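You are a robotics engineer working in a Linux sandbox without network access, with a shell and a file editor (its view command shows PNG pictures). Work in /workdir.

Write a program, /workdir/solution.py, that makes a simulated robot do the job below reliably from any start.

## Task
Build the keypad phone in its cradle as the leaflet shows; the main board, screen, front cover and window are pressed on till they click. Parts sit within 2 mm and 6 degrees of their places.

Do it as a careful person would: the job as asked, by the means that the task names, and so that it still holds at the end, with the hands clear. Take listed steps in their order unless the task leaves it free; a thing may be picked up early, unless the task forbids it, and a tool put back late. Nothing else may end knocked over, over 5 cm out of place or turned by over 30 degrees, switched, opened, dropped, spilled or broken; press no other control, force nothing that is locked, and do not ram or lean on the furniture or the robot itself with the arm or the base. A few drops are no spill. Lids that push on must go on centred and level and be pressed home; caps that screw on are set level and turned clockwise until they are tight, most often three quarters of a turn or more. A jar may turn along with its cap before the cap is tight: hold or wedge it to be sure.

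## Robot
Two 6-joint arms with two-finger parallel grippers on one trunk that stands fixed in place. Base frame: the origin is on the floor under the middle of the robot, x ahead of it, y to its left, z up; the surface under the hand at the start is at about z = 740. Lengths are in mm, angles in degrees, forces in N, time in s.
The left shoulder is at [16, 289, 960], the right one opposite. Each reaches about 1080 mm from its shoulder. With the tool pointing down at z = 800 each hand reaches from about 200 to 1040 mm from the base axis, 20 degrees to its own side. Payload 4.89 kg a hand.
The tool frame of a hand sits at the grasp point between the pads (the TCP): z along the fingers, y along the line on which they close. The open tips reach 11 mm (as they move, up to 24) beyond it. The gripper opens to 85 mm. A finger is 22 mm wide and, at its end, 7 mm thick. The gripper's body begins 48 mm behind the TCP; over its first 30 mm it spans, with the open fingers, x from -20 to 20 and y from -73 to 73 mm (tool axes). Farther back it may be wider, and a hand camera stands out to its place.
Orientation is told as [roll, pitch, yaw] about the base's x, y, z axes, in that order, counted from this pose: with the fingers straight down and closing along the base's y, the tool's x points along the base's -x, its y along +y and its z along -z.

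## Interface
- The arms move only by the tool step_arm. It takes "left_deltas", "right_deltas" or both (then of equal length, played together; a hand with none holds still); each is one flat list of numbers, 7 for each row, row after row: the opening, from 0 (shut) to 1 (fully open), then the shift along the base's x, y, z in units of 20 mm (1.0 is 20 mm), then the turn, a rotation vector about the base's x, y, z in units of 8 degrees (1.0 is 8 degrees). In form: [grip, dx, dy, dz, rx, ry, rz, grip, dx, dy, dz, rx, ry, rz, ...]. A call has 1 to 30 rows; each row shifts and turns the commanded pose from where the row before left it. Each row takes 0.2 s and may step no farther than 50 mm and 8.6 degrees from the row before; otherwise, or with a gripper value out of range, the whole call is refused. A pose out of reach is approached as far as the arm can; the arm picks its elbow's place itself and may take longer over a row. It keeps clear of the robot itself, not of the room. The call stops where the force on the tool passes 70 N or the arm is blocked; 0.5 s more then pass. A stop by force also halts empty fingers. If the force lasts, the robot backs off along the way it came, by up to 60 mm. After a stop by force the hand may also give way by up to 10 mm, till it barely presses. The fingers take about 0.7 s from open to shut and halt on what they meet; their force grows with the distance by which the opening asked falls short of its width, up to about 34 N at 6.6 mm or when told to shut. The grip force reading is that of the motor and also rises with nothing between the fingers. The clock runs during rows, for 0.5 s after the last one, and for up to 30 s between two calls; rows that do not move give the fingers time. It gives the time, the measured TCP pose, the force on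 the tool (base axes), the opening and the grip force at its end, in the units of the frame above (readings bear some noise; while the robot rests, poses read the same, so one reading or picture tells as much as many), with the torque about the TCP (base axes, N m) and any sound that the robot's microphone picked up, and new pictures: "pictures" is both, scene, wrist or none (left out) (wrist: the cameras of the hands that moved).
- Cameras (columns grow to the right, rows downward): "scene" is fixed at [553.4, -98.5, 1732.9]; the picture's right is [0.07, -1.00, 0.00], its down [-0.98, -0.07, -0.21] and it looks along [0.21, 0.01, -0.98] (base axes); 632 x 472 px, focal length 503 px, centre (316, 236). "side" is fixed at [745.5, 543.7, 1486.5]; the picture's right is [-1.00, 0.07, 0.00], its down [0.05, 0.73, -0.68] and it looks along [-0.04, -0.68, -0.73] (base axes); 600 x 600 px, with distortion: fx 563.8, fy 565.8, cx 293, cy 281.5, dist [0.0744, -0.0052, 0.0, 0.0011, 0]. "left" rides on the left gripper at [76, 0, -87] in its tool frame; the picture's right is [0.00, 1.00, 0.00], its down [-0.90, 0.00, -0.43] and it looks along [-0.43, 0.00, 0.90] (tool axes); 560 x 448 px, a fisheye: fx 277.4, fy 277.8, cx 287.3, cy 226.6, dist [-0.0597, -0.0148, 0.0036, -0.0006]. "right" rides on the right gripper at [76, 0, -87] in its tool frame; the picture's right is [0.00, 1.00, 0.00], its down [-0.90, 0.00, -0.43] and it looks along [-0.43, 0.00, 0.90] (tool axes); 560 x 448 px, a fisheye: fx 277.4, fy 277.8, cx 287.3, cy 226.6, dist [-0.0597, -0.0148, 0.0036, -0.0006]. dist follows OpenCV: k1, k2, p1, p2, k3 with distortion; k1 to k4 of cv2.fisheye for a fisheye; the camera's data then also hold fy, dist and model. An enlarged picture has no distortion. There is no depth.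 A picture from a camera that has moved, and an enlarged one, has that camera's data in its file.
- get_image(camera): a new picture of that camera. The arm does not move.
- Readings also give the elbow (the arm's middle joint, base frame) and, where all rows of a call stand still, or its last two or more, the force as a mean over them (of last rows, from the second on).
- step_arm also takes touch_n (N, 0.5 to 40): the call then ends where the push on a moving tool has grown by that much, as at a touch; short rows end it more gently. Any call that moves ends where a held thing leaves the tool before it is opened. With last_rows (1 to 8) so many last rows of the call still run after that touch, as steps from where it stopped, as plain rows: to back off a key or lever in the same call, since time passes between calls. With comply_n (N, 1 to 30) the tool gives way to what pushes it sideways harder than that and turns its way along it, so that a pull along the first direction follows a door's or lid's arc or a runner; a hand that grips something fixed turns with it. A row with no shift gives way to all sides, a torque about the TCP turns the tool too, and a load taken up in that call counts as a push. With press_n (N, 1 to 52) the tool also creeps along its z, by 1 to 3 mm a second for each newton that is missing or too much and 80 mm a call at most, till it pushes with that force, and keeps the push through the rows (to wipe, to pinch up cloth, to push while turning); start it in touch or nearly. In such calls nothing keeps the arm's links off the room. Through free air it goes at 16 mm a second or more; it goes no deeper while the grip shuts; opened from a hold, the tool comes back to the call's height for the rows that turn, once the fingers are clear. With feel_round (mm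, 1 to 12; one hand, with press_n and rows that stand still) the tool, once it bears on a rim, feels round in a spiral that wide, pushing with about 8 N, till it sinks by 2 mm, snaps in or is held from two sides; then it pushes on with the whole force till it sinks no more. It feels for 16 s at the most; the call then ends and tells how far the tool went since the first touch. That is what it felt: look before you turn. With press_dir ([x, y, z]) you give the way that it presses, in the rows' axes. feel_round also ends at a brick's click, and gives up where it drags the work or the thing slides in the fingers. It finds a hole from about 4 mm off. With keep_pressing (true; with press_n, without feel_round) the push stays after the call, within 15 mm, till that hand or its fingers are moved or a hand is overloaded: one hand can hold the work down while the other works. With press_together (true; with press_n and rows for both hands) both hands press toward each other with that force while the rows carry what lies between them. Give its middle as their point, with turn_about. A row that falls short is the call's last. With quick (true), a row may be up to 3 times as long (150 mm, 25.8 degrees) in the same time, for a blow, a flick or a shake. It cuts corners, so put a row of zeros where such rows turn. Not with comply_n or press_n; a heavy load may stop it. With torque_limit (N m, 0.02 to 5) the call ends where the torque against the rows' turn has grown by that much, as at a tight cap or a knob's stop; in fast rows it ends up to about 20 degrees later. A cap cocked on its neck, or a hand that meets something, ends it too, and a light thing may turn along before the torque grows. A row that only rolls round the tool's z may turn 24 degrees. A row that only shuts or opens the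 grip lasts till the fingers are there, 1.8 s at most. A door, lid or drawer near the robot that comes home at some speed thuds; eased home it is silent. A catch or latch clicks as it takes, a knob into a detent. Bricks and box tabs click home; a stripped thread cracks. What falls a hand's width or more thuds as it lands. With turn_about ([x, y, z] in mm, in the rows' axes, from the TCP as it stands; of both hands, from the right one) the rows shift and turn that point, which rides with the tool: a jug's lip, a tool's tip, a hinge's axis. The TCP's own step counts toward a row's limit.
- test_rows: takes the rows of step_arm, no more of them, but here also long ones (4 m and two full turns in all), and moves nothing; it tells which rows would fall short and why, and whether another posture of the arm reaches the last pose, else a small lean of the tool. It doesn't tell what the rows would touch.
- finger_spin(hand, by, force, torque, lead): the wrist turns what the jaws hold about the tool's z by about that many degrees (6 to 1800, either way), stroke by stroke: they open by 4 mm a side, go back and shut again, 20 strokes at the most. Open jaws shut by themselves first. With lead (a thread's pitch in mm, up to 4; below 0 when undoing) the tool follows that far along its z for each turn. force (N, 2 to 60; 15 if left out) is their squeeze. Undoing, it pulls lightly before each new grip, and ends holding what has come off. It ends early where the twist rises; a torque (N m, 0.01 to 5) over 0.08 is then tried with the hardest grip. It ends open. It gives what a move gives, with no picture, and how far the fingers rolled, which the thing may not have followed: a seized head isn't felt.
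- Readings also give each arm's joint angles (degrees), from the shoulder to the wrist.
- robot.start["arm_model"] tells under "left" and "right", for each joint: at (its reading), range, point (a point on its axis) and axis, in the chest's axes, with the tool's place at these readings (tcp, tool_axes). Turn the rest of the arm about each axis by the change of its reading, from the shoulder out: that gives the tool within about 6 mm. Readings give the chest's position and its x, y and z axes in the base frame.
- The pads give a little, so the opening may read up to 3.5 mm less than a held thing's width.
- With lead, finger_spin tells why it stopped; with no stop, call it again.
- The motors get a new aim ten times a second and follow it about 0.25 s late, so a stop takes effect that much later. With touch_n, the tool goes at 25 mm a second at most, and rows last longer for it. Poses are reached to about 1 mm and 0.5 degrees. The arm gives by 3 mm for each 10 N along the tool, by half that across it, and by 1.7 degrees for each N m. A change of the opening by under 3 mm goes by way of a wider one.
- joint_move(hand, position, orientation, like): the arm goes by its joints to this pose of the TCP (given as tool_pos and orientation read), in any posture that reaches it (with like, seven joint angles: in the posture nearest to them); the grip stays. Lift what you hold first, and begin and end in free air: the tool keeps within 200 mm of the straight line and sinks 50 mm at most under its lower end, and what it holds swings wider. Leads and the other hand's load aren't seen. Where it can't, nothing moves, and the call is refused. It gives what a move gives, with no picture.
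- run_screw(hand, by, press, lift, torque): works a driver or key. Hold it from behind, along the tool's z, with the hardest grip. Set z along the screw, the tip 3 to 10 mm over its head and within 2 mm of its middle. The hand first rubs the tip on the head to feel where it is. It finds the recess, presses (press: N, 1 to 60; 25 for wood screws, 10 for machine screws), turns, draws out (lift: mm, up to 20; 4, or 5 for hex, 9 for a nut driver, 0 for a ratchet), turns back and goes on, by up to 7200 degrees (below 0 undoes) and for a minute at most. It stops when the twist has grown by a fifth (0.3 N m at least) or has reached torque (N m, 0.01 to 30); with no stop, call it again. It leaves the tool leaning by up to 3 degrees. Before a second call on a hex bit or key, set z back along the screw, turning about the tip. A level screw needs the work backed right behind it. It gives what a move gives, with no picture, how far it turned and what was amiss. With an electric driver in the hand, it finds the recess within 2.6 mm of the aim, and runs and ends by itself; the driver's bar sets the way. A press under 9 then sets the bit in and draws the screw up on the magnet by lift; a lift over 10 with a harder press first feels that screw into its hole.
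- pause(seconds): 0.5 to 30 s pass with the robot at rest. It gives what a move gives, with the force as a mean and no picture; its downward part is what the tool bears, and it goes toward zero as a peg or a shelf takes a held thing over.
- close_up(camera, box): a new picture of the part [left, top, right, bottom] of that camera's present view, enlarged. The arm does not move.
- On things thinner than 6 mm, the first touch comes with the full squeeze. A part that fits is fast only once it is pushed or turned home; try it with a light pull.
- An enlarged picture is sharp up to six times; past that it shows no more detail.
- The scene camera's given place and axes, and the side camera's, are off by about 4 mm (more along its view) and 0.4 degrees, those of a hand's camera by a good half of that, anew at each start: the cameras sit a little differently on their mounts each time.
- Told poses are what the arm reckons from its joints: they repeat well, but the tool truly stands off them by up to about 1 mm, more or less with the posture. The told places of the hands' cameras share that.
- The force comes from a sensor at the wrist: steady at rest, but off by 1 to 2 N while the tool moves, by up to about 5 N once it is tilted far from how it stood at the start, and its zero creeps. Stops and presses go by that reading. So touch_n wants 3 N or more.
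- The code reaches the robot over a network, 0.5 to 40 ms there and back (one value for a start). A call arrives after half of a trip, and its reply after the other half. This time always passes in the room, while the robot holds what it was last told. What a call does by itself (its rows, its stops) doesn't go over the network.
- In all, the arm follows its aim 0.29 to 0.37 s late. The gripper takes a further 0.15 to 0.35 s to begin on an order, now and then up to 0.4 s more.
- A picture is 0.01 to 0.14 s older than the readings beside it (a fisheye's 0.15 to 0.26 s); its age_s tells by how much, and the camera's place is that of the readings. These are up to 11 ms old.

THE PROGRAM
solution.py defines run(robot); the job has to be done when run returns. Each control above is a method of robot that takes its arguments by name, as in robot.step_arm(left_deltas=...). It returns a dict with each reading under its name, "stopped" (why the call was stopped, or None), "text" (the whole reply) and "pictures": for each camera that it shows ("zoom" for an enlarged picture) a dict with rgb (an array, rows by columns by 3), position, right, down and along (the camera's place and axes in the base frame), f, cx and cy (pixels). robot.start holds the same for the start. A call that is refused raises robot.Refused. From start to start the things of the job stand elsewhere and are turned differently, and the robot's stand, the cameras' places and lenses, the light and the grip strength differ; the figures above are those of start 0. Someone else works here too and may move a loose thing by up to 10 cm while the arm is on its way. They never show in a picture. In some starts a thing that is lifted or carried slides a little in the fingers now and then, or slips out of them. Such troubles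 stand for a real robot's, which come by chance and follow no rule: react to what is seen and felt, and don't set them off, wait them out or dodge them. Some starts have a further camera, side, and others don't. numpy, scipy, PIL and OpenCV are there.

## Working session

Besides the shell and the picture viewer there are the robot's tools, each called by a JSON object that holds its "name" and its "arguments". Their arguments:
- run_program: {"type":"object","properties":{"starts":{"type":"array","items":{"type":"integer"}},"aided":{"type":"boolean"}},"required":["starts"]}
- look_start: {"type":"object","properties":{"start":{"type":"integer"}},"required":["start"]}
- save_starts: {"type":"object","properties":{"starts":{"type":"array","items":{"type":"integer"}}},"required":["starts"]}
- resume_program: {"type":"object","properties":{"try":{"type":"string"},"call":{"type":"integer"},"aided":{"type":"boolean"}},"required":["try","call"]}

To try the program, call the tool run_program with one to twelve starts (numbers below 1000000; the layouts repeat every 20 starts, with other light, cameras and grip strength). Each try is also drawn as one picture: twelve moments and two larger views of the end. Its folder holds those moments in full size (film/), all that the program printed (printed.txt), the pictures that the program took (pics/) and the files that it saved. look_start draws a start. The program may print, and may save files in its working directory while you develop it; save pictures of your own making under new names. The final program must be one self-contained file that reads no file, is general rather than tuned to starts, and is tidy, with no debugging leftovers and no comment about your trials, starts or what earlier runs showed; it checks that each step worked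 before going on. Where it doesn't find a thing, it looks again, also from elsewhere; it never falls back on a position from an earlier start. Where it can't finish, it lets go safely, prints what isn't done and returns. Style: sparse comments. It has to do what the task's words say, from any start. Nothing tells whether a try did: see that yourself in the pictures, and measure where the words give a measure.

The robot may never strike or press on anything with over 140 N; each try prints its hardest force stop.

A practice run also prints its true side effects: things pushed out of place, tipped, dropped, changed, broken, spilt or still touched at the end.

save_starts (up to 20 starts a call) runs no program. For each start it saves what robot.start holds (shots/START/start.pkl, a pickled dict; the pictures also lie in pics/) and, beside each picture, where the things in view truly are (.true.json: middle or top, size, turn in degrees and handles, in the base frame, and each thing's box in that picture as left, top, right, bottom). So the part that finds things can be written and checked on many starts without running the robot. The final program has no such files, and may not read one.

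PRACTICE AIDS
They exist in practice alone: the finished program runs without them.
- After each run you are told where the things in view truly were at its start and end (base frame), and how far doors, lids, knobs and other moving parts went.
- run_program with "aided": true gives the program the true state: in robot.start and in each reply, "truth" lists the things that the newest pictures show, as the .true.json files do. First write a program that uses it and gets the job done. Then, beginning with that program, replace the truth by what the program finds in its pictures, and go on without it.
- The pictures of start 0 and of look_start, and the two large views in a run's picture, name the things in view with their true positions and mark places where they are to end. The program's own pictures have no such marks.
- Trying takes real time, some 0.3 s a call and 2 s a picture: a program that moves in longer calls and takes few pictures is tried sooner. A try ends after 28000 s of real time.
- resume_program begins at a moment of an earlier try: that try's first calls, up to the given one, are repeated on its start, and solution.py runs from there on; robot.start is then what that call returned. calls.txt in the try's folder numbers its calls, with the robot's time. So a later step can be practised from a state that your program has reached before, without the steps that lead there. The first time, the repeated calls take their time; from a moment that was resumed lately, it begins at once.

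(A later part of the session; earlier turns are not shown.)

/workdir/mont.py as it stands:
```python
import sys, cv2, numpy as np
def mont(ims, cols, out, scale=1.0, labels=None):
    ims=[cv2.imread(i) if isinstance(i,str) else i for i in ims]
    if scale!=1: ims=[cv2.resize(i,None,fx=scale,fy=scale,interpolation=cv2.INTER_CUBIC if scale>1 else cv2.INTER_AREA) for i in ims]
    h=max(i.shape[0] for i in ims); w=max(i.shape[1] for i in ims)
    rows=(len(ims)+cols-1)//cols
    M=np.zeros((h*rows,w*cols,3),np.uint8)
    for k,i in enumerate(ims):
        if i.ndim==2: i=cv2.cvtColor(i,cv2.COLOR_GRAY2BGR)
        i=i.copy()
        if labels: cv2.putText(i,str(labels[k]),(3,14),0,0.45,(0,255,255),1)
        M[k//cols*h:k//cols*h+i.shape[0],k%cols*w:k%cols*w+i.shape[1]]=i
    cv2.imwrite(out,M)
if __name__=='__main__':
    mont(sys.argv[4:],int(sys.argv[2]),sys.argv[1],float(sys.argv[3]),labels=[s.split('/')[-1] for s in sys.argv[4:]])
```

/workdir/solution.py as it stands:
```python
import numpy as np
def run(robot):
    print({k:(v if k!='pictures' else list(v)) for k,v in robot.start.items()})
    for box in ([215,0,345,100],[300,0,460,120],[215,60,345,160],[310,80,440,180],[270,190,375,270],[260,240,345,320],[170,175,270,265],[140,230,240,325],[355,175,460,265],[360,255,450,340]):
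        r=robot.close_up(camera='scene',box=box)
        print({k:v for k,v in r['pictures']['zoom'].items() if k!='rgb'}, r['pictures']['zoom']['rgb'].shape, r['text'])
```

View /workdir/v/a.png

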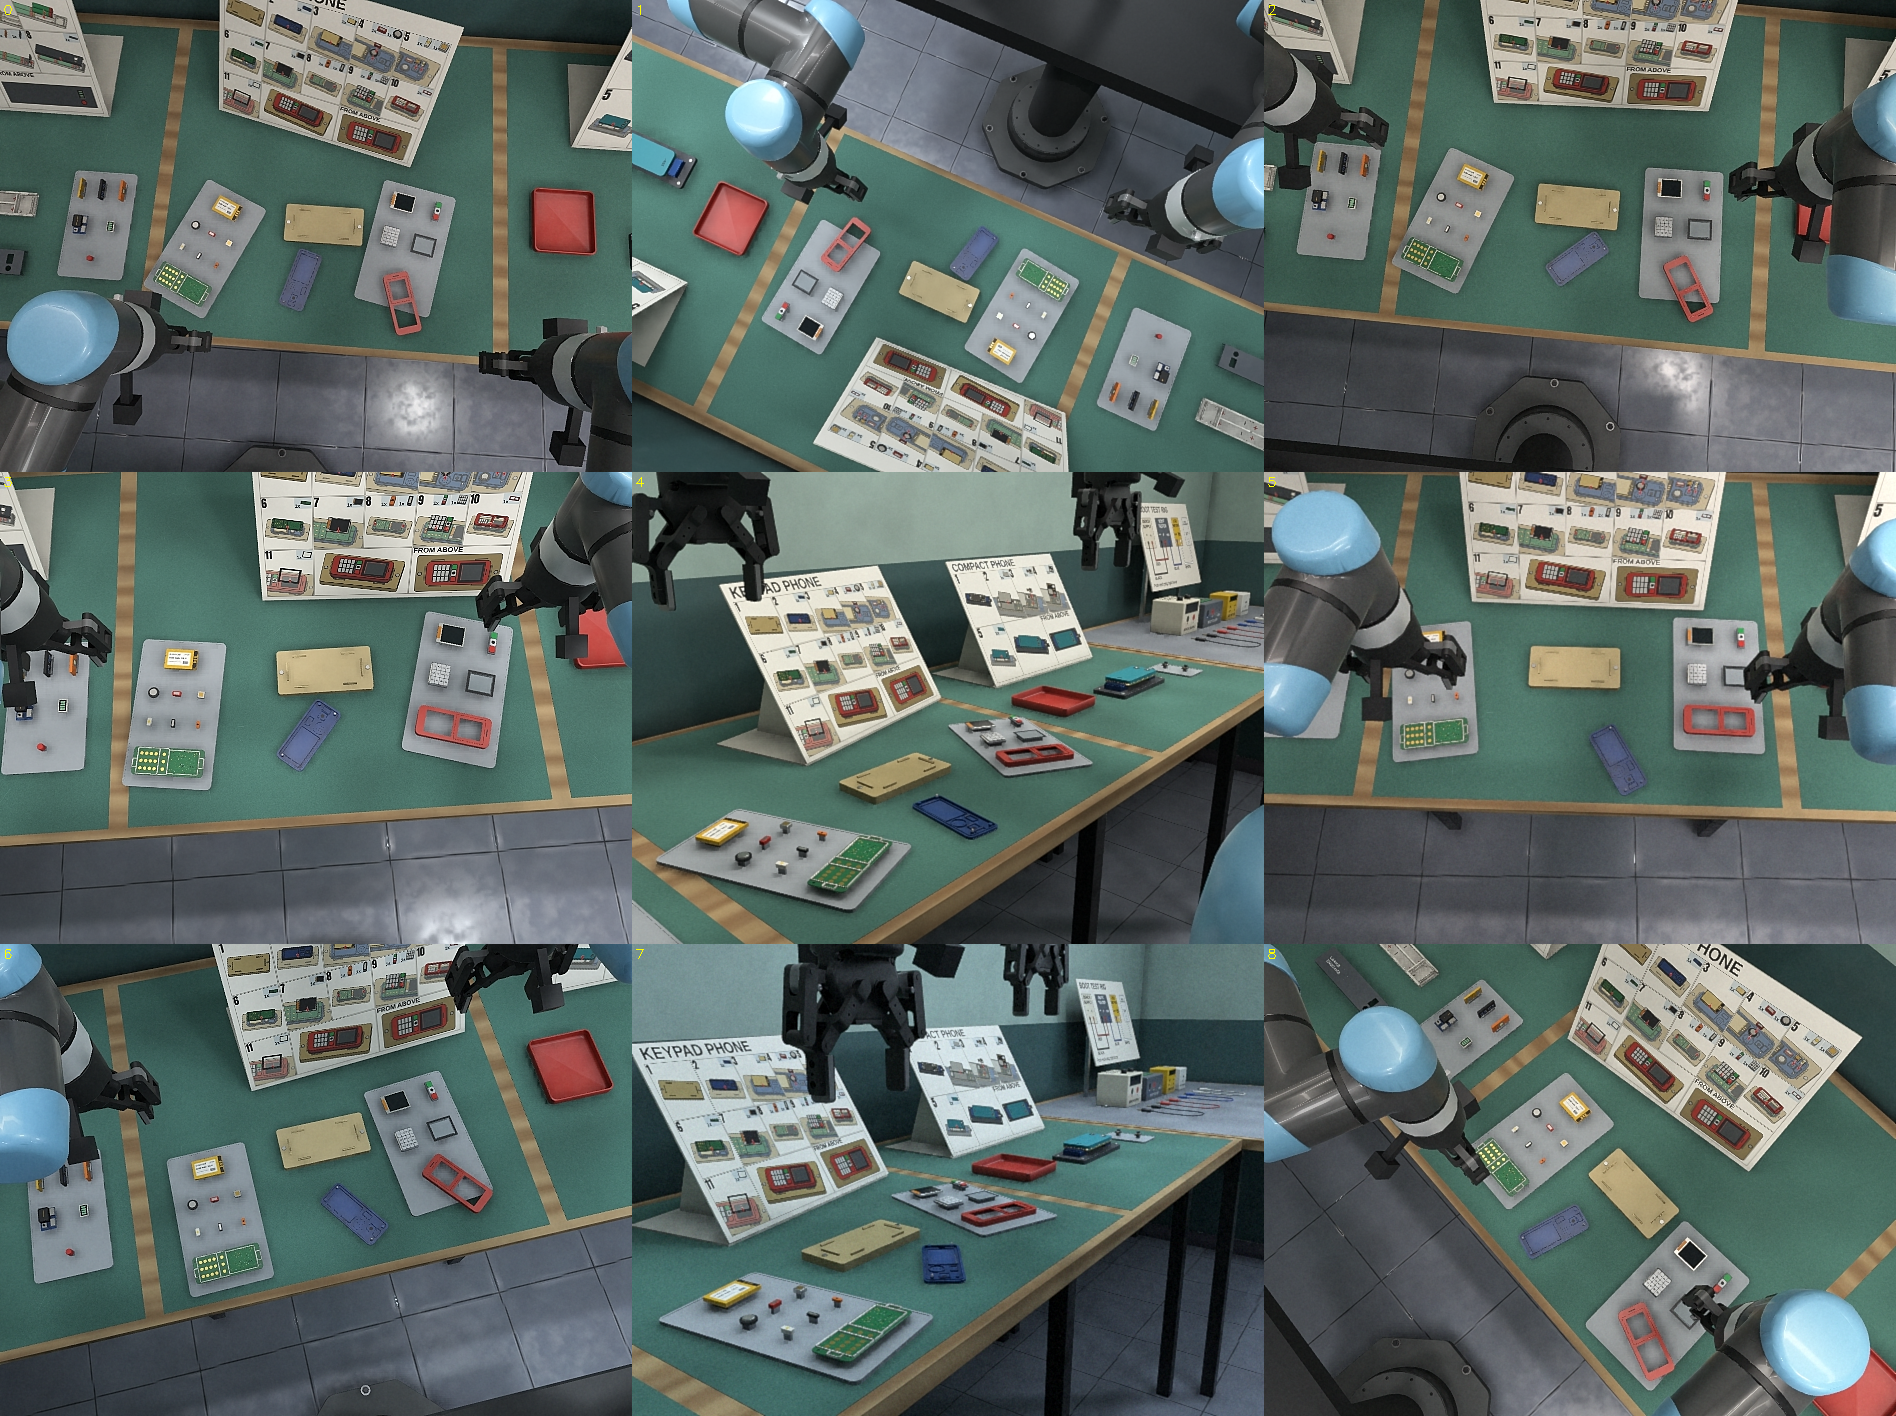

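View /workdir/v/b.png

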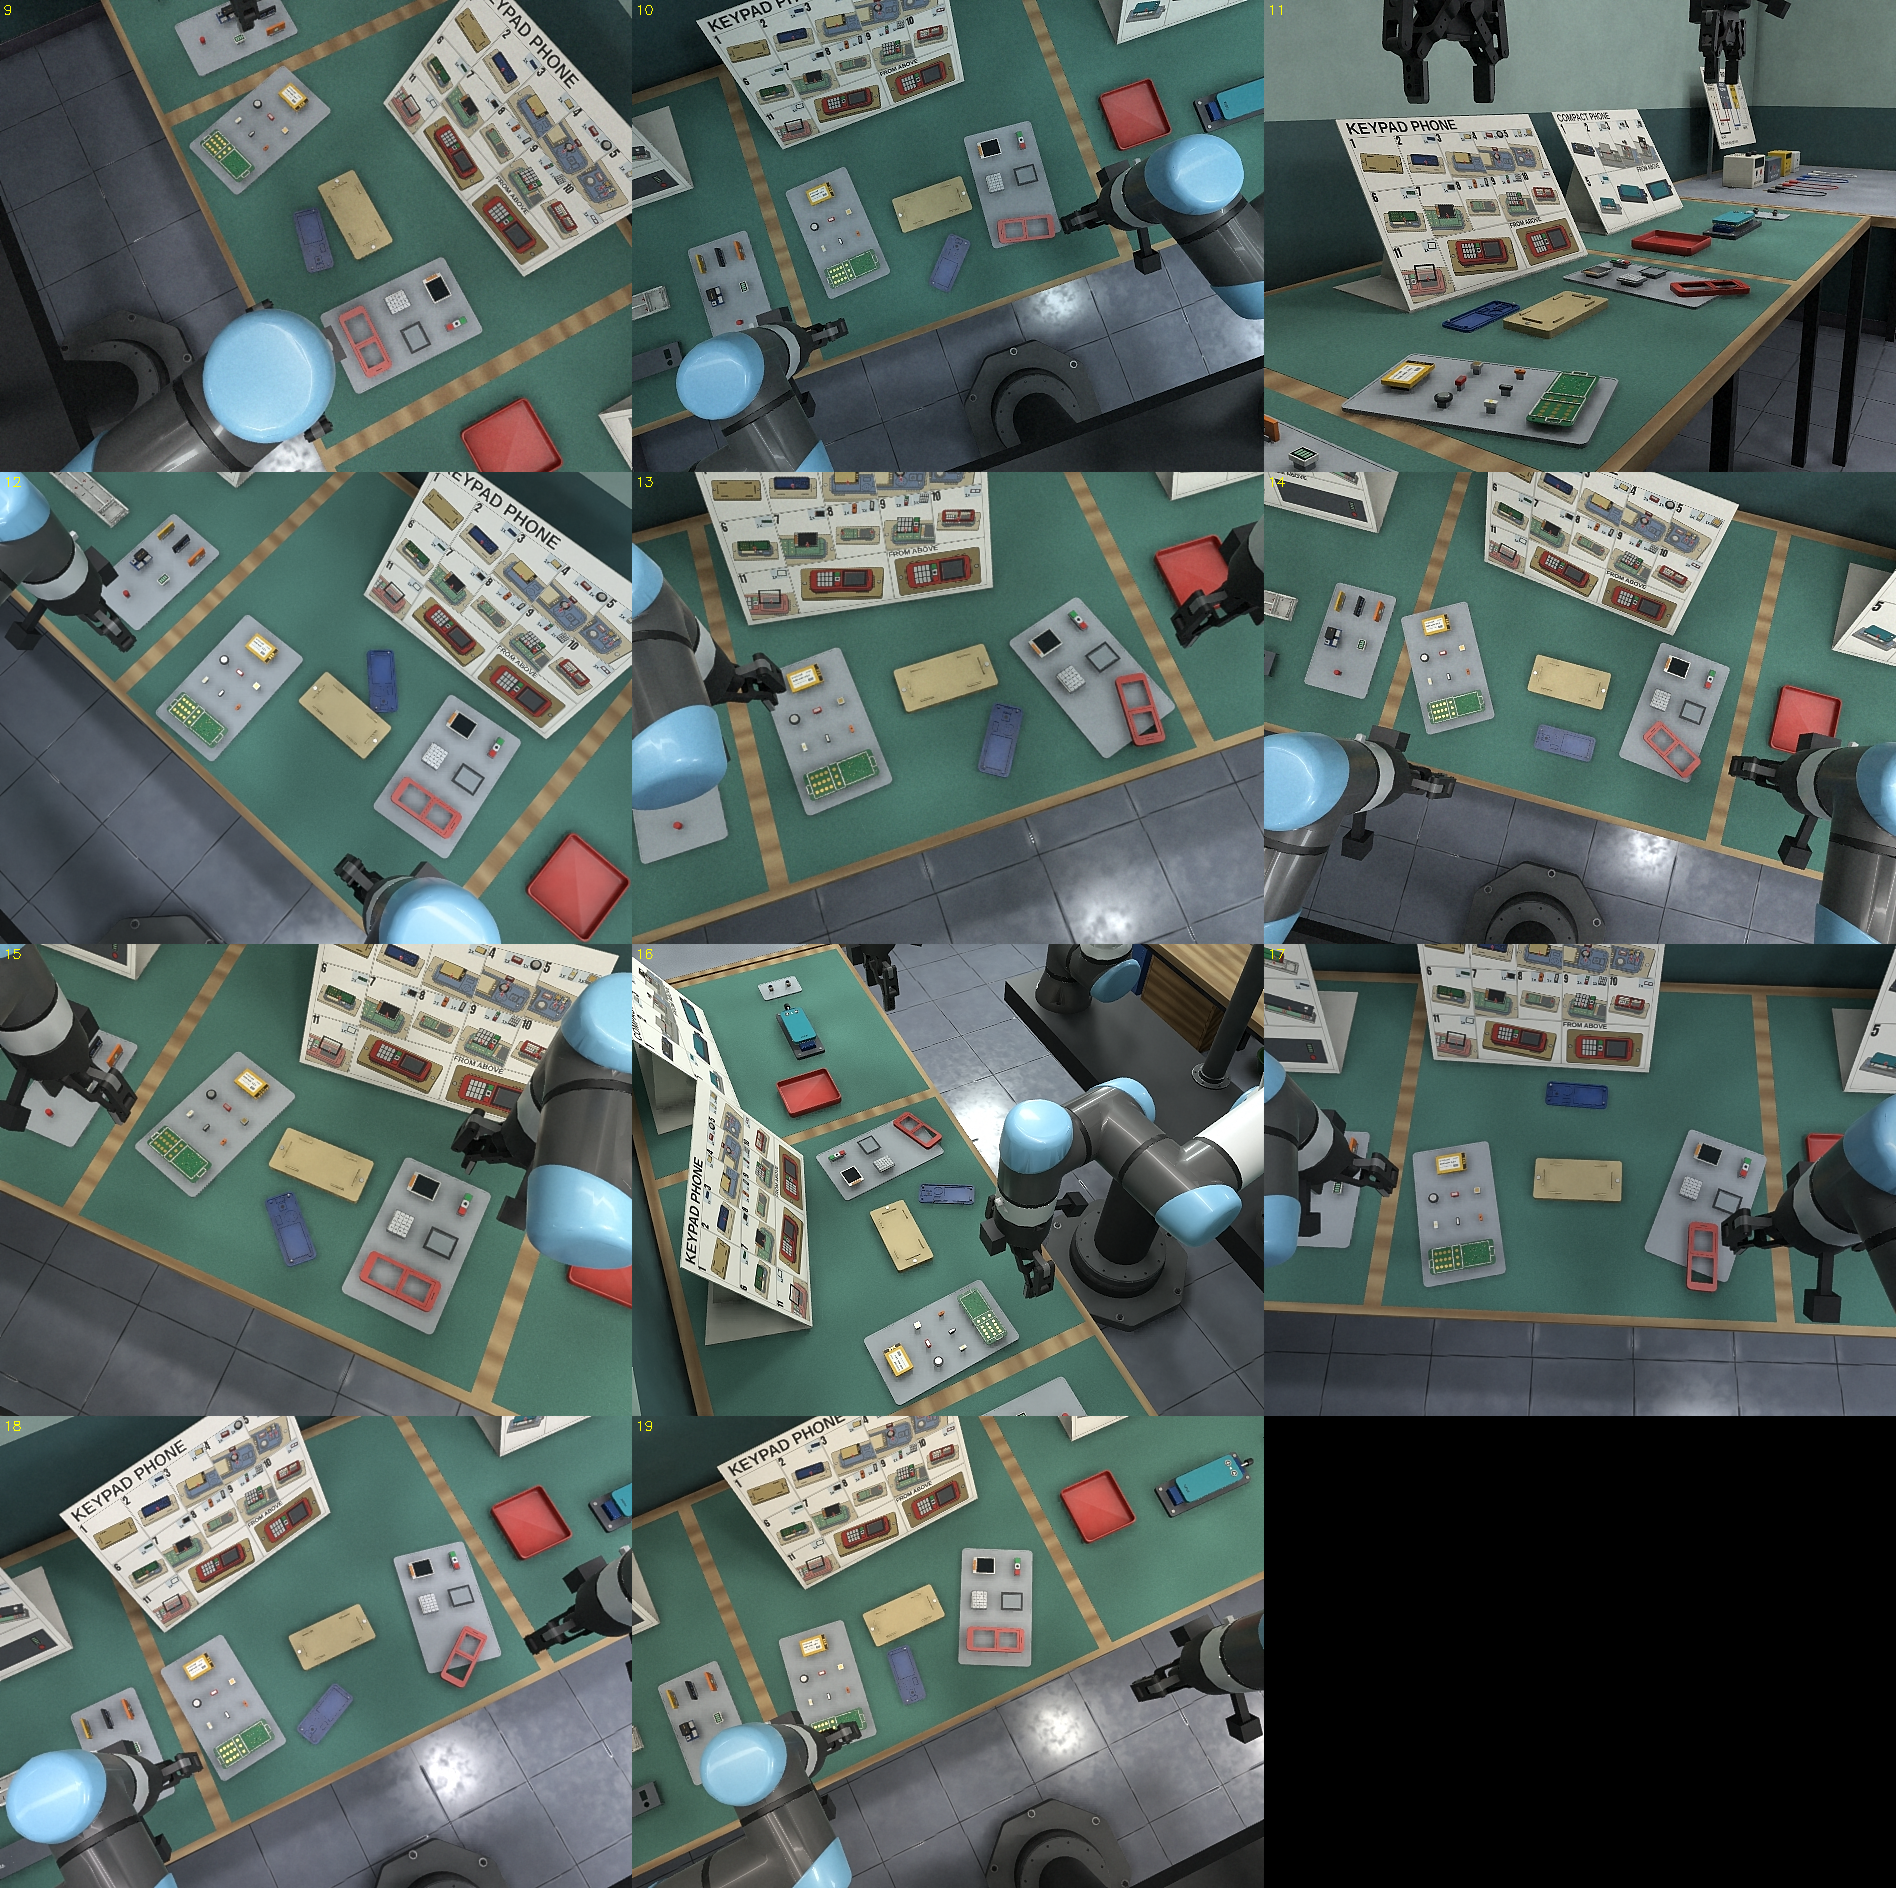

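```bash
cd /workdir; python3 - <<'EOF'
import json, glob, numpy as np, pickle
def truth(i):
    T={}
    for f in glob.glob(f'shots/{i}/pics/*.true.json'):
        for t in json.load(open(f))['things']: T[t['name']]=t
    return T
names=set()
for i in range(20):
    T=truth(i); names|=set(T)
    s=f'{i:2d} '
    for n in ['back shell','front cover','small parts board','slim battery','main board','small screen','call keypad']:
        t=T.get(n)
        s+= f"{n[:5]} {t['centre'][0]:.0f},{t['centre'][1]:.0f},{t['foot_top_z'][0]:.0f} y{t['yaw']:.0f} t{t['tilt']}| " if t else n[:5]+' none|'
    print(s)
print(names)
for n in ['slim battery','round loudspeaker','vibration motor','square camera','torch lamp','earpiece','microphone','main board']:
    L=[]
    for i in range(20):
        T=truth(i)
        if n not in T or 'small parts board' not in T: continue
        b=T['small parts board']; a=np.radians(b['yaw']); d=np.array(T[n]['centre'])-b['centre']
        L.append([np.cos(a)*d[0]+np.sin(a)*d[1],-np.sin(a)*d[0]+np.cos(a)*d[1],T[n]['yaw']-b['yaw']])
    print(n,np.mean(L,0).round(1),np.std(L,0).round(1),T[n]['size'])
for n in ['number keypad','call keypad','screen window','front cover']:
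    L=[]
    for i in range(20):
        T=truth(i)
        if n not in T: continue
        b=T['small screen']; a=np.radians(b['yaw']); d=np.array(T[n]['centre'])-b['centre']
        L.append([np.cos(a)*d[0]+np.sin(a)*d[1],-np.sin(a)*d[0]+np.cos(a)*d[1],T[n]['yaw']-b['yaw']])
    print(n,np.mean(L,0).round(1),np.std(L,0).round(1),T[n]['size'])
print(np.round(L))
for i in range(20):
    d=pickle.load(open(f'shots/{i}/start.pkl','rb'))
    p=d['pictures']['side']; q=d['pictures']['left']
    print(i,p['position'],p['along'],p['f'],p.get('model'),p['rgb'].shape, q['dist'],q['cx'], d['left_orientation'], d['right_orientation'])
EOF
```

```text
 0 back  677,-52,740 y163 t0| front 645,-251,744 y16 t0| small 729,143,740 y-114 t0| slim  809,106,751 y-114 t0| main  651,178,751 y-114 t0| small 847,-246,751 y-102 t0| call  833,-314,751 y-102 t0| 
 1 back  634,-55,740 y-14 t0| front 730,-315,744 y-14 t0| small none|slim  799,78,751 y-97 t0| main  628,101,751 y-97 t0| small 919,-306,751 y-95 t0| call  912,-375,751 y-95 t0| 
 2 back  542,-49,740 y-49 t0| front 506,-259,744 y-150 t0| small none|slim  677,163,751 y-109 t0| main  514,220,751 y-109 t0| small 692,-211,751 y-88 t0| call  694,-281,751 y-88 t0| 
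 3 back  584,42,740 y-39 t0| front 579,-189,744 y-106 t0| small none|slim  723,245,751 y-97 t0| main  552,266,751 y-97 t0| small 738,-206,751 y-106 t0| call  719,-273,751 y-106 t0| 
 4 back  551,46,740 y172 t0| front 588,-191,744 y-119 t0| small 628,243,740 y-70 t0| slim  711,273,751 y-70 t0| main  548,215,751 y-70 t0| small 739,-242,751 y-119 t0| call  705,-303,751 y-119 t0| 
 5 back  528,-116,740 y-150 t0| front 598,-284,744 y-91 t0| small 645,201,740 y-81 t0| slim  732,214,751 y-81 t0| main  561,189,751 y-81 t0| small 756,-260,751 y-91 t0| call  754,-330,751 y-91 t0| 
 6 back  499,-11,740 y-145 t0| front 509,-196,744 y38 t0| small 546,215,740 y-89 t0| slim  634,217,751 y-89 t0| main  461,213,751 y-89 t0| small 682,-134,751 y-85 t0| call  689,-204,751 y-85 t0| 
 7 back  618,-103,740 y129 t0| front 655,-302,744 y-108 t0| small 652,107,740 y-82 t0| slim  739,119,751 y-82 t0| main  567,95,751 y-82 t0| small 813,-325,751 y-108 t0| call  791,-391,751 y-108 t0| 
 8 back  591,2,740 y-13 t0| front 583,-236,744 y72 t0| small 683,149,740 y-92 t0| slim  771,147,751 y-92 t0| main  598,152,751 y-92 t0| small 737,-184,751 y-87 t0| call  742,-254,751 y-87 t0| 
 9 back  650,3,740 y-102 t0| front 647,-202,744 y-92 t0| small 660,246,740 y-73 t0| slim  744,271,751 y-73 t0| main  579,221,751 y-73 t0| small 805,-178,751 y-92 t0| call  803,-248,751 y-92 t0| 
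10 back  561,116,740 y-43 t0| front 575,-60,744 y77 t0| small 701,319,740 y-85 t0| slim  789,326,751 y-85 t0| main  616,312,751 y-85 t0| small 763,-45,751 y-95 t0| call  758,-115,751 y-95 t0| 
11 back  777,119,740 y-89 t0| front 552,-161,744 y-136 t0| small 618,301,740 y-74 t0| slim  702,326,751 y-74 t0| main  536,277,751 y-74 t0| small 744,-139,751 y-96 t0| call  737,-208,751 y-96 t0| 
12 back  885,53,740 y-135 t0| front 761,-151,744 y-83 t0| small 692,249,740 y-88 t0| slim  780,253,751 y-88 t0| main  607,245,751 y-88 t0| small 914,-105,751 y-83 t0| call  922,-175,751 y-83 t0| 
13 back  615,10,740 y-33 t0| front 590,-217,744 y172 t0| small 722,270,740 y-86 t0| slim  810,277,751 y-86 t0| main  637,263,751 y-86 t0| small 745,-116,751 y-73 t0| call  766,-183,751 y-73 t0| 
14 back  620,37,740 y90 t0| front 662,-172,744 y60 t0| small 707,308,740 y-60 t0| slim  783,351,751 y-60 t0| main  633,266,751 y-60 t0| small 825,-142,751 y-96 t0| call  817,-212,751 y-96 t0| 
15 back  572,61,740 y44 t0| front 562,-128,744 y-92 t0| small 693,255,740 y-107 t0| slim  777,229,751 y-107 t0| main  611,280,751 y-107 t0| small 720,-106,751 y-92 t0| call  718,-176,751 y-92 t0| 
16 back  610,3,740 y-28 t0| front 593,-188,744 y-69 t0| small 761,296,740 y-86 t0| slim  849,303,751 y-86 t0| main  676,290,751 y-86 t0| small 777,-122,751 y-82 t0| call  786,-192,751 y-82 t0| 
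17 back  915,119,740 y87 t0| front 609,-109,744 y-4 t0| small 675,320,740 y-77 t0| slim  760,339,751 y-77 t0| main  592,301,751 y-77 t0| small 798,-124,751 y-110 t0| call  774,-190,751 y-110 t0| 
18 back  661,88,740 y115 t0| front 643,-204,744 y-54 t0| small 760,259,740 y-84 t0| slim  848,269,751 y-84 t0| main  676,249,751 y-84 t0| small 839,-214,751 y-101 t0| call  825,-283,751 y-101 t0| 
19 back  725,157,740 y174 t0| front 713,-40,744 y-117 t0| small 772,314,740 y-97 t0| slim  860,304,751 y-97 t0| main  688,324,751 y-97 t0| small 865,-87,751 y-117 t0| call  833,-150,751 y-117 t0| 
{'microphone', 'square camera', 'slim battery', 'number keypad', 'call keypad', 'main board', 'torch lamp', 'screen window', 'torch plate', 'back shell', 'small screen', 'charge display', 'earpiece', 'vibration motor', 'small parts board', 'fascia parts board', 'button cap', 'round loudspeaker', 'red scrap tray', 'front cover'}
slim battery [-0.1 88.   0. ] [0.8 0.4 0. ] [53.0, 34.0, 5.0]
round loudspeaker [-38.  28.   0.] [0.3 0.4 0. ] [18.0, 18.0, 5.0]
vibration motor [ 0. 28.  0.] [0.5 0.3 0. ] [14.0, 7.0, 5.0]
square camera [40. 28.  0.] [0.4 0.3 0. ] [11.0, 11.0, 5.0]
torch lamp [-37.9 -22.    0. ] [0.4 0.4 0. ] [6.0, 13.0, 5.0]
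earpiece [  0. -22.   0.] [0.3 0.3 0. ] [6.0, 14.0, 3.0]
microphone [ 40.1 -22.1   0. ] [0.3 0.5 0. ] [5.0, 12.0, 3.0]
main board [  0.1 -85.1   0. ] [0.7 0.4 0. ] [112.0, 45.0, 3.0]
number keypad [ -8.1 -74.9   0. ] [0.5 0.3 0. ] [32.0, 40.0, 6.0]
call keypad [70.  0.  0.] [0.4 0.7 0. ] [13.0, 40.0, 6.0]
screen window [ 59.9 -75.1   0. ] [0.5 0.6 0. ] [46.0, 40.0, 2.0]
front cover [  35.7 -172.2   55.9] [ 9.2 15.4 81.1] [118.0, 50.0, 10.0]
[[  47. -197.  118.]
 [  25. -187.   81.]
 [  41. -188.  -62.]
 [  27. -158.    0.]
 [  29. -157.    0.]
 [  27. -158.    0.]
 [  47. -178.  123.]
 [  27. -157.    0.]
 [  44. -157.  159.]
 [  29. -157.    0.]
 [  31. -186.  172.]
 [  42. -189.  -40.]
 [  27. -157.    0.]
 [  51. -178.  245.]
 [  47. -159.  156.]
 [  28. -157.    0.]
 [  40. -191.   13.]
 [  51. -183.  106.]
 [  28. -194.   47.]
 [  27. -157.    0.]]
0 [ 745.5  543.7 1486.5] [-0.0445 -0.6772 -0.7345] 563.8 radial (600, 600, 3) [-0.0597 -0.0148  0.0036 -0.0006] 287.3 [0.0, 0.0, 0.0] [-0.1, 0.0, 0.0]
1 [ 309.2  768.7 1706.3] [ 0.348  -0.6699 -0.6558] 834.2 radial (600, 600, 3) [-0.0597 -0.0148  0.0036 -0.0006] 287.3 [0.0, 0.0, 0.0] [0.0, 0.0, 0.0]
2 [ 937.6  506.8 1433.2] [-0.4306 -0.619  -0.6569] 565.9 radial (600, 600, 3) [-0.0597 -0.0148  0.0036 -0.0006] 287.3 [0.1, 0.1, 0.0] [0.0, 0.0, 0.0]
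3 [ -44.8 -777.3 1533.5] [ 0.5458  0.6167 -0.5673] 834.2 radial (600, 600, 3) [-0.0597 -0.0148  0.0036 -0.0006] 287.3 [0.0, 0.0, 0.1] [-0.1, 0.0, 0.1]
4 [ 575.3 -625.  1550.1] [ 0.1752  0.6283 -0.758 ] 713.2 radial (600, 600, 3) [-0.0597 -0.0148  0.0036 -0.0006] 287.3 [0.0, 0.0, 0.0] [0.0, 0.0, 0.0]
5 [ 898.3  487.3 1488.8] [-0.3674 -0.5577 -0.7444] 616.3 radial (600, 600, 3) [-0.0597 -0.0148  0.0036 -0.0006] 287.3 [0.0, 0.0, 0.0] [0.0, 0.0, 0.0]
6 [ 905.1  423.3 1562. ] [-0.3507 -0.5053 -0.7885] 720.9 radial (600, 600, 3) [-0.0597 -0.0148  0.0036 -0.0006] 287.3 [0.0, 0.0, 0.0] [0.0, 0.0, 0.0]
7 [   45.  -1366.1  1698.7] [ 0.3886  0.7573 -0.5248] 834.2 radial (600, 600, 3) [-0.0597 -0.0148  0.0036 -0.0006] 287.3 [0.0, 0.0, 0.0] [0.0, 0.0, 0.1]
8 [ 953.2  761.8 1703.3] [-0.2574 -0.6523 -0.7129] 834.2 radial (600, 600, 3) [-0.0597 -0.0148  0.0036 -0.0006] 287.3 [0.0, 0.0, 0.0] [0.0, 0.0, 0.0]
9 [ 302.6  596.1 1337.2] [ 0.4091 -0.6925 -0.5942] 682.6 radial (600, 600, 3) [-0.0597 -0.0148  0.0036 -0.0006] 287.3 [0.0, -0.1, 0.0] [0.0, 0.0, 0.0]
10 [ 931.   986.6 1651.4] [-0.2356 -0.7155 -0.6577] 834.2 radial (600, 600, 3) [-0.0597 -0.0148  0.0036 -0.0006] 287.3 [-0.1, -0.1, -0.2] [0.0, 0.0, 0.0]
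11 [ 949.   513.4 1509.9] [-0.4275 -0.5065 -0.7488] 535.0 radial (600, 600, 3) [-0.0597 -0.0148  0.0036 -0.0006] 287.3 [0.0, 0.1, 0.0] [0.0, 0.0, 0.0]
12 [ 628.1 -601.  1431. ] [ 0.2331  0.7109 -0.6636] 808.3 radial (600, 600, 3) [-0.0597 -0.0148  0.0036 -0.0006] 287.3 [-0.1, 0.0, 0.1] [0.0, -0.1, 0.0]
13 [ 132.7  914.5 1554.4] [ 0.4336 -0.6551 -0.6187] 834.2 radial (600, 600, 3) [-0.0597 -0.0148  0.0036 -0.0006] 287.3 [0.1, 0.0, 0.0] [0.0, 0.0, 0.0]
14 [ 396.5  712.  1360.7] [ 0.3165 -0.7432 -0.5895] 600.2 radial (600, 600, 3) [-0.0597 -0.0148  0.0036 -0.0006] 287.3 [0.0, 0.1, 0.0] [0.0, 0.0, 0.0]
15 [1015.  -440.3 1460.9] [-0.4558  0.5143 -0.7265] 633.4 radial (600, 600, 3) [-0.0597 -0.0148  0.0036 -0.0006] 287.3 [0.0, 0.0, 0.0] [0.0, 0.0, 0.0]
16 [ 425.2  -55.7 1706.7] [ 0.2761  0.1618 -0.9474] 569.8 radial (600, 600, 3) [-0.0597 -0.0148  0.0036 -0.0006] 287.3 [0.0, -0.1, -0.2] [0.0, 0.0, 0.0]
17 [ 211.6 -835.5 1492.7] [ 0.3591  0.7735 -0.5223] 834.2 radial (600, 600, 3) [-0.0597 -0.0148  0.0036 -0.0006] 287.3 [0.0, 0.0, 0.0] [0.1, -0.1, 0.0]
18 [ 741.2 -626.1 1450.1] [-0.0178  0.7105 -0.7035] 620.9 radial (600, 600, 3) [-0.0597 -0.0148  0.0036 -0.0006] 287.3 [0.0, 0.0, 0.0] [0.0, 0.0, 0.0]
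19 [ 994.9  638.7 1504.8] [-0.3172 -0.6331 -0.7061] 611.8 radial (600, 600, 3) [-0.0597 -0.0148  0.0036 -0.0006] 287.3 [0.0, 0.0, 0.0] [0.0, 0.0, 0.0]
```

{"name": "look_start", "arguments": {"start": 11}}

```text
t: 0.0
left_tool_pos: [659.1, 290.7, 1044.3]
left_orientation: [0.0, 0.1, 0.0]
left_force: [0.0, 0.0, 0.0]
left_wrist_torque: [0.0, 0.0, 0.0]
left_grip_width: 85.1
left_grasp_force: 0.2
left_joint angles: [-0.5, 15.7, 0.0, 86.5, 102.1, 90.0, -0.4]
left_elbow: [175.0, 414.0, 1369.2]
right_tool_pos: [577.1, -235.9, 1072.2]
right_orientation: [0.0, 0.0, 0.0]
right_force: [0.0, 0.0, 0.0]
right_wrist_torque: [0.0, 0.0, 0.0]
right_grip_width: 85.1
right_grasp_force: 0.1
right_joint angles: [5.5, 6.3, 0.0, 93.7, 100.0, 90.0, 5.5]
right_elbow: [105.0, -409.1, 1382.0]
chest position: [-0.1, 0.1, 960.1]
chest axes: [[1.0, -0.0002, 0.0], [0.0002, 1.0, 0.0], [0.0, 0.0, 1.0]]
pictures: runs/003_start11/pics/000_scene.png, runs/003_start11/pics/000_right.png, runs/003_start11/pics/000_left.png, runs/003_start11/pics/000_side.png
```

```bash
cd /workdir; python3 mont.py v/a.png 2 1.4 runs/003_start11/pics/000_scene.png runs/003_start11/pics/000_side.png; grep -l fascia shots/*/pics/*true.json | head; python3 - <<'EOF'
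import json,glob
seen=set()
for f in glob.glob('/workdir/shots/*/pics/*.true.json'):
    d=json.load(open(f))
    for k in d:
        if k not in ('time_s','things'): print(k)
    for t in d['things']:
        if t['name'] not in seen: seen.add(t['name']); print(f.split('/')[3],t)
EOF
```

```text
shots/1/pics/000_left.true.json
shots/1/pics/000_right.true.json
shots/1/pics/000_scene.true.json
shots/1/pics/000_side.true.json
shots/10/pics/000_left.true.json
shots/10/pics/000_right.true.json
shots/10/pics/000_scene.true.json
shots/10/pics/000_side.true.json
shots/11/pics/000_left.true.json
shots/11/pics/000_right.true.json
3 {'name': 'back shell', 'centre': [584.0, 42.0, 745.0], 'size': [118.0, 50.0, 11.0], 'yaw': -39.0, 'tilt': 0, 'foot_top_z': [740.0, 751.0], 'box': [211, 311, 287, 335]}
3 {'name': 'slim battery', 'centre': [723.0, 245.0, 754.0], 'size': [53.0, 34.0, 5.0], 'yaw': -97.0, 'tilt': 0, 'foot_top_z': [751.0, 756.0], 'box': [222, 224, 254, 244]}
3 {'name': 'round loudspeaker', 'centre': [669.0, 290.0, 754.0], 'size': [18.0, 18.0, 5.0], 'yaw': -97.0, 'tilt': 0, 'foot_top_z': [751.0, 756.0], 'box': [193, 232, 203, 238]}
3 {'name': 'vibration motor', 'centre': [664.0, 252.0, 754.0], 'size': [14.0, 7.0, 5.0], 'yaw': -97.0, 'tilt': 0, 'foot_top_z': [751.0, 756.0], 'box': [206, 241, 212, 248]}
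3 {'name': 'square camera', 'centre': [659.0, 212.0, 754.0], 'size': [11.0, 11.0, 5.0], 'yaw': -97.0, 'tilt': 0, 'foot_top_z': [751.0, 756.0], 'box': [217, 251, 225, 258]}
3 {'name': 'torch lamp', 'centre': [619.0, 296.0, 754.0], 'size': [6.0, 13.0, 5.0], 'yaw': -97.0, 'tilt': 0, 'foot_top_z': [751.0, 756.0], 'box': [169, 240, 177, 246]}
3 {'name': 'earpiece', 'centre': [614.0, 258.0, 753.0], 'size': [6.0, 14.0, 3.0], 'yaw': -97.0, 'tilt': 0, 'foot_top_z': [751.0, 754.0], 'box': [180, 251, 188, 256]}
3 {'name': 'microphone', 'centre': [609.0, 218.0, 753.0], 'size': [5.0, 12.0, 3.0], 'yaw': -97.0, 'tilt': 0, 'foot_top_z': [751.0, 754.0]}
3 {'name': 'number keypad', 'centre': [668.0, -177.0, 754.0], 'size': [32.0, 40.0, 6.0], 'yaw': -106.0, 'tilt': 0, 'foot_top_z': [751.0, 757.0], 'box': [374, 352, 408, 374]}
3 {'name': 'call keypad', 'centre': [719.0, -273.0, 754.0], 'size': [13.0, 40.0, 6.0], 'yaw': -106.0, 'tilt': 0, 'foot_top_z': [751.0, 757.0], 'box': [452, 373, 481, 388]}
3 {'name': 'main board', 'centre': [552.0, 266.0, 752.0], 'size': [112.0, 45.0, 3.0], 'yaw': -97.0, 'tilt': 0, 'foot_top_z': [751.0, 754.0], 'box': [125, 247, 177, 285]}
3 {'name': 'small screen', 'centre': [738.0, -206.0, 753.0], 'size': [46.0, 36.0, 3.0], 'yaw': -106.0, 'tilt': 0, 'foot_top_z': [751.0, 754.0], 'box': [419, 339, 457, 365]}
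3 {'name': 'front cover', 'centre': [579.0, -189.0, 749.0], 'size': [118.0, 50.0, 10.0], 'yaw': -106.0, 'tilt': 0, 'foot_top_z': [744.0, 754.0], 'box': [319, 366, 388, 432]}
3 {'name': 'screen window', 'centre': [649.0, -243.0, 752.0], 'size': [46.0, 40.0, 2.0], 'yaw': -106.0, 'tilt': 0, 'foot_top_z': [751.0, 752.0], 'box': [396, 379, 437, 407]}
3 {'name': 'fascia parts board', 'centre': [649.0, -209.0, 745.0], 'size': [150.0, 250.0, 11.0], 'yaw': -106.0, 'tilt': 0, 'foot_top_z': [740.0, 751.0], 'box': [296, 332, 502, 450]}
3 {'name': 'charge display', 'centre': [655.0, 435.0, 754.0], 'size': [14.0, 21.0, 5.0], 'yaw': -90.0, 'tilt': 0, 'foot_top_z': [751.0, 756.0], 'box': [140, 203, 153, 211]}
8 {'name': 'small parts board', 'centre': [683.0, 149.0, 745.0], 'size': [140.0, 250.0, 11.0], 'yaw': -92.0, 'tilt': 0, 'foot_top_z': [740.0, 751.0], 'box': [211, 366, 414, 497]}
17 {'name': 'button cap', 'centre': [638.0, 565.0, 756.0], 'size': [10.0, 10.0, 10.0], 'yaw': -90.0, 'tilt': 0, 'foot_top_z': [751.0, 761.0], 'box': [185, 211, 191, 217]}
2 {'name': 'torch plate', 'centre': [680.0, 373.0, 753.0], 'size': [5.0, 41.0, 19.0], 'yaw': -90.0, 'tilt': 0, 'foot_top_z': [744.0, 763.0], 'box': [404, 575, 435, 604]}
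1 {'name': 'red scrap tray', 'centre': [780.0, -565.0, 750.0], 'size': [120.0, 130.0, 20.0], 'yaw': -90.0, 'tilt': 0, 'foot_top_z': [740.0, 760.0]}
```

View /workdir/v/a.png

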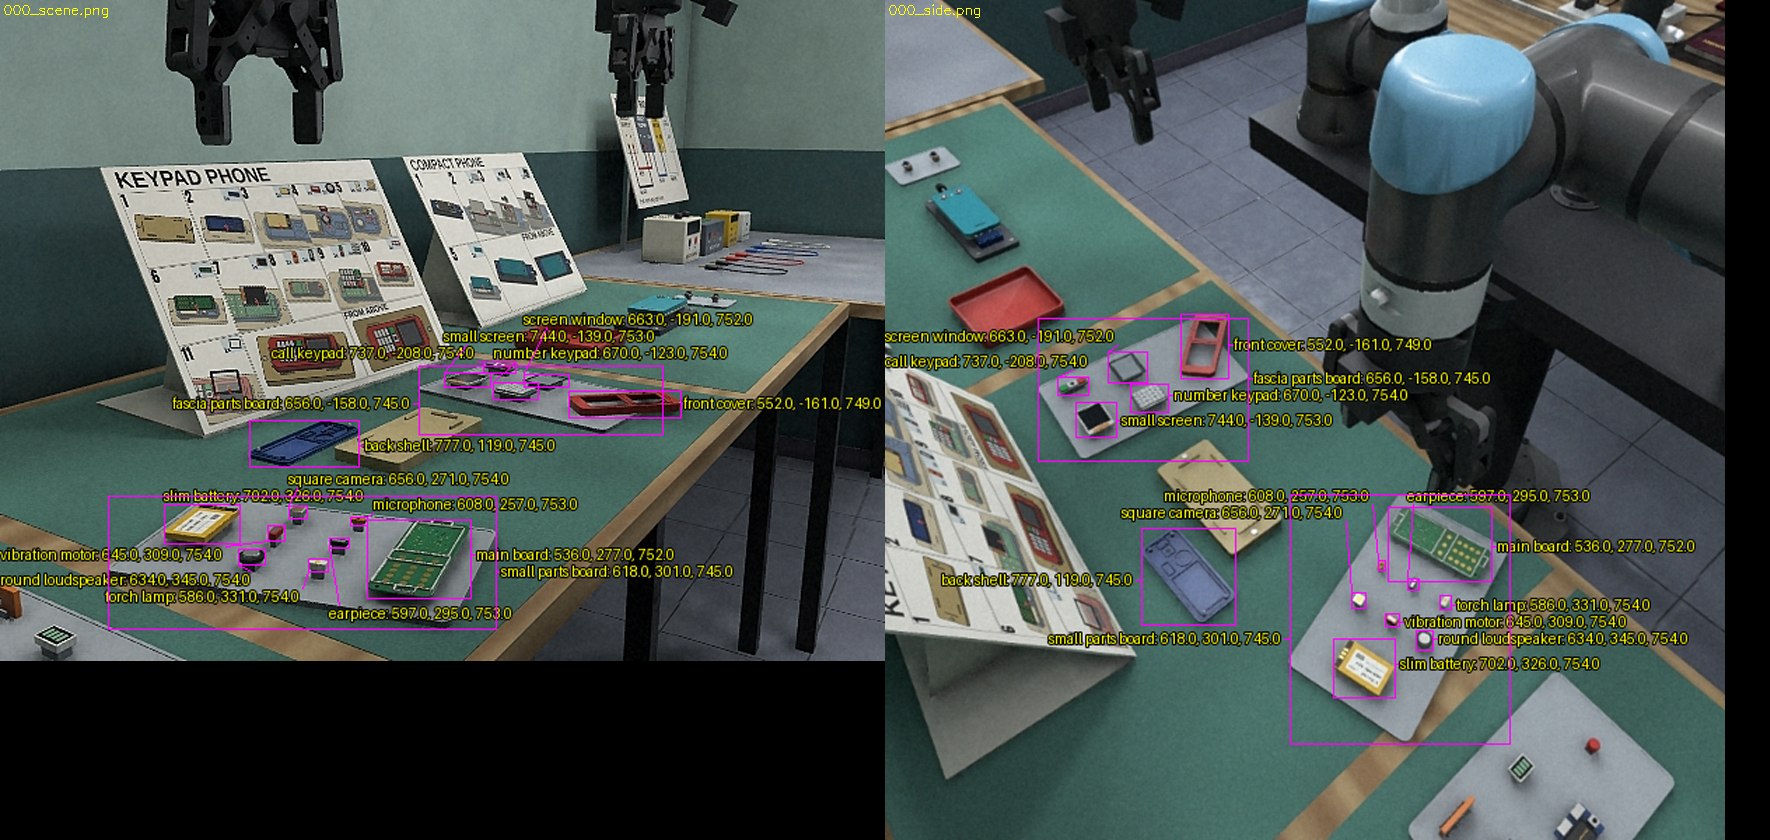

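```bash
cd /workdir; cat > base0.py <<'EOF'
import numpy as np, pickle, cv2
from scipy.spatial.transform import Rotation as Rot
R0=np.diag([-1.,1,-1])
class Arm:
    def __init__(s,robot,name):
        s.r=robot; s.n=name; s.grip=1.0; s.take(robot.start)
    def take(s,d):
        s.d=d; s.p=np.array(d[s.n+'_tool_pos'],float); s.o=np.array(d[s.n+'_orientation'],float)
        s.R=Rot.from_euler('xyz',s.o,degrees=True); s.f=np.array(d[s.n+'_force']); s.w=d[s.n+'_grip_width']
    def rows(s,rows,**k):
        d=s.r.step_arm(**{s.n+'_deltas':[float(v) for r in rows for v in r]},**k); s.take(d); return d
    def move(s,p,o=(0,0,0),grip=None,step=40,rest=0,**k):
        if grip is not None: s.grip=grip
        dp=np.array(p,float)-s.p; dr=(Rot.from_euler('xyz',o,degrees=True)*s.R.inv()).as_rotvec(degrees=True)
        n=int(max(1,np.ceil(np.linalg.norm(dp)/step),np.ceil(np.linalg.norm(dr)/8)))
        d=s.rows([[s.grip,*(dp/n/20),*(dr/n/8)]]*n+[[s.grip,0,0,0,0,0,0]]*rest,**k)
        print(s.n,'t',d['t'],'aim',np.round(p,1),o,'err',np.round(s.p-p,1),s.o,'F',s.f,'w',s.w,d['stopped'])
        return d
def fish_project(c,P):
    v=np.array([c['right'],c['down'],c['along']])@(np.array(P,float)-c['position'])
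    r=np.hypot(v[0],v[1]); th=np.arctan2(r,v[2]); k=c['dist']
    td=th*(1+k[0]*th**2+k[1]*th**4+k[2]*th**6+k[3]*th**8)
    return np.array([c['cx']+c['f']*td*v[0]/r,c['cy']+c['fy']*td*v[1]/r])
def cam_now(arm):
    c=dict(arm.r.start['pictures'][arm.n]); R=arm.R.as_matrix()@R0
    c['position']=arm.p+R@[76,0,-87]; c['right']=R@[0,1,0]; c['down']=R@[-.9019,0,-.4319]; c['along']=R@[-.4319,0,.9019]
    return c
def zoom(arm,P,half):
    u=fish_project(cam_now(arm),P)
    box=[int(max(0,u[0]-half*1.25)),int(max(0,u[1]-half)),int(min(560,u[0]+half*1.25)),int(min(448,u[1]+half))]
    d=arm.r.close_up(camera=arm.n,box=box); z=d['pictures']['zoom']
    print('zoom',box,d['text'],{k:v for k,v in z.items() if k!='rgb'},z['rgb'].shape)
    return z
EOF
cat base0.py > solution.py; cat >> solution.py <<'EOF'
def run(robot):
    L=Arm(robot,'left'); R=Arm(robot,'right')
    L.move([677,-52,800],(0,0,0)); print(L.d['text']); print(list(L.d))
    L.rows([[1,0,0,0,0,0,0]]); print(L.p,L.o)
    L.rows([[1,0,0,0,0,0,0]]); print(L.p,L.o)
    L.move([677,-52,800],(0,0,0))
    L.move([677,-52,800],(0,0,0))
    robot.get_image(camera='left')
    zoom(L,[677,-52,745],120)
    zoom(L,[677,-52,745],40)
    L.move([730,-52,800],(0,0,0))
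    zoom(L,[677,-52,745],120)
    zoom(L,[645,-42,745],50)
    L.move([730,-52,800],(0,0,0),grip=0,rest=5)
    robot.get_image(camera='left')
    zoom(L,[730,-52,780],50)
    for g in (0.1,0.2,0.4,0.6,1.0):
        L.move([600,30,800],(0,0,0),grip=g,rest=5)
        L.move([600,30,770],(0,0,0))
        L.move([600,30,735],(0,0,0),step=2,touch_n=4)
        print(L.d['text'][:600])
        L.rows([[g,0,0,0,0,0,0]]*3); print(L.p,L.o,L.f)
        L.move([600,30,800],(0,0,0))
EOF
```

```text
(no output)
```

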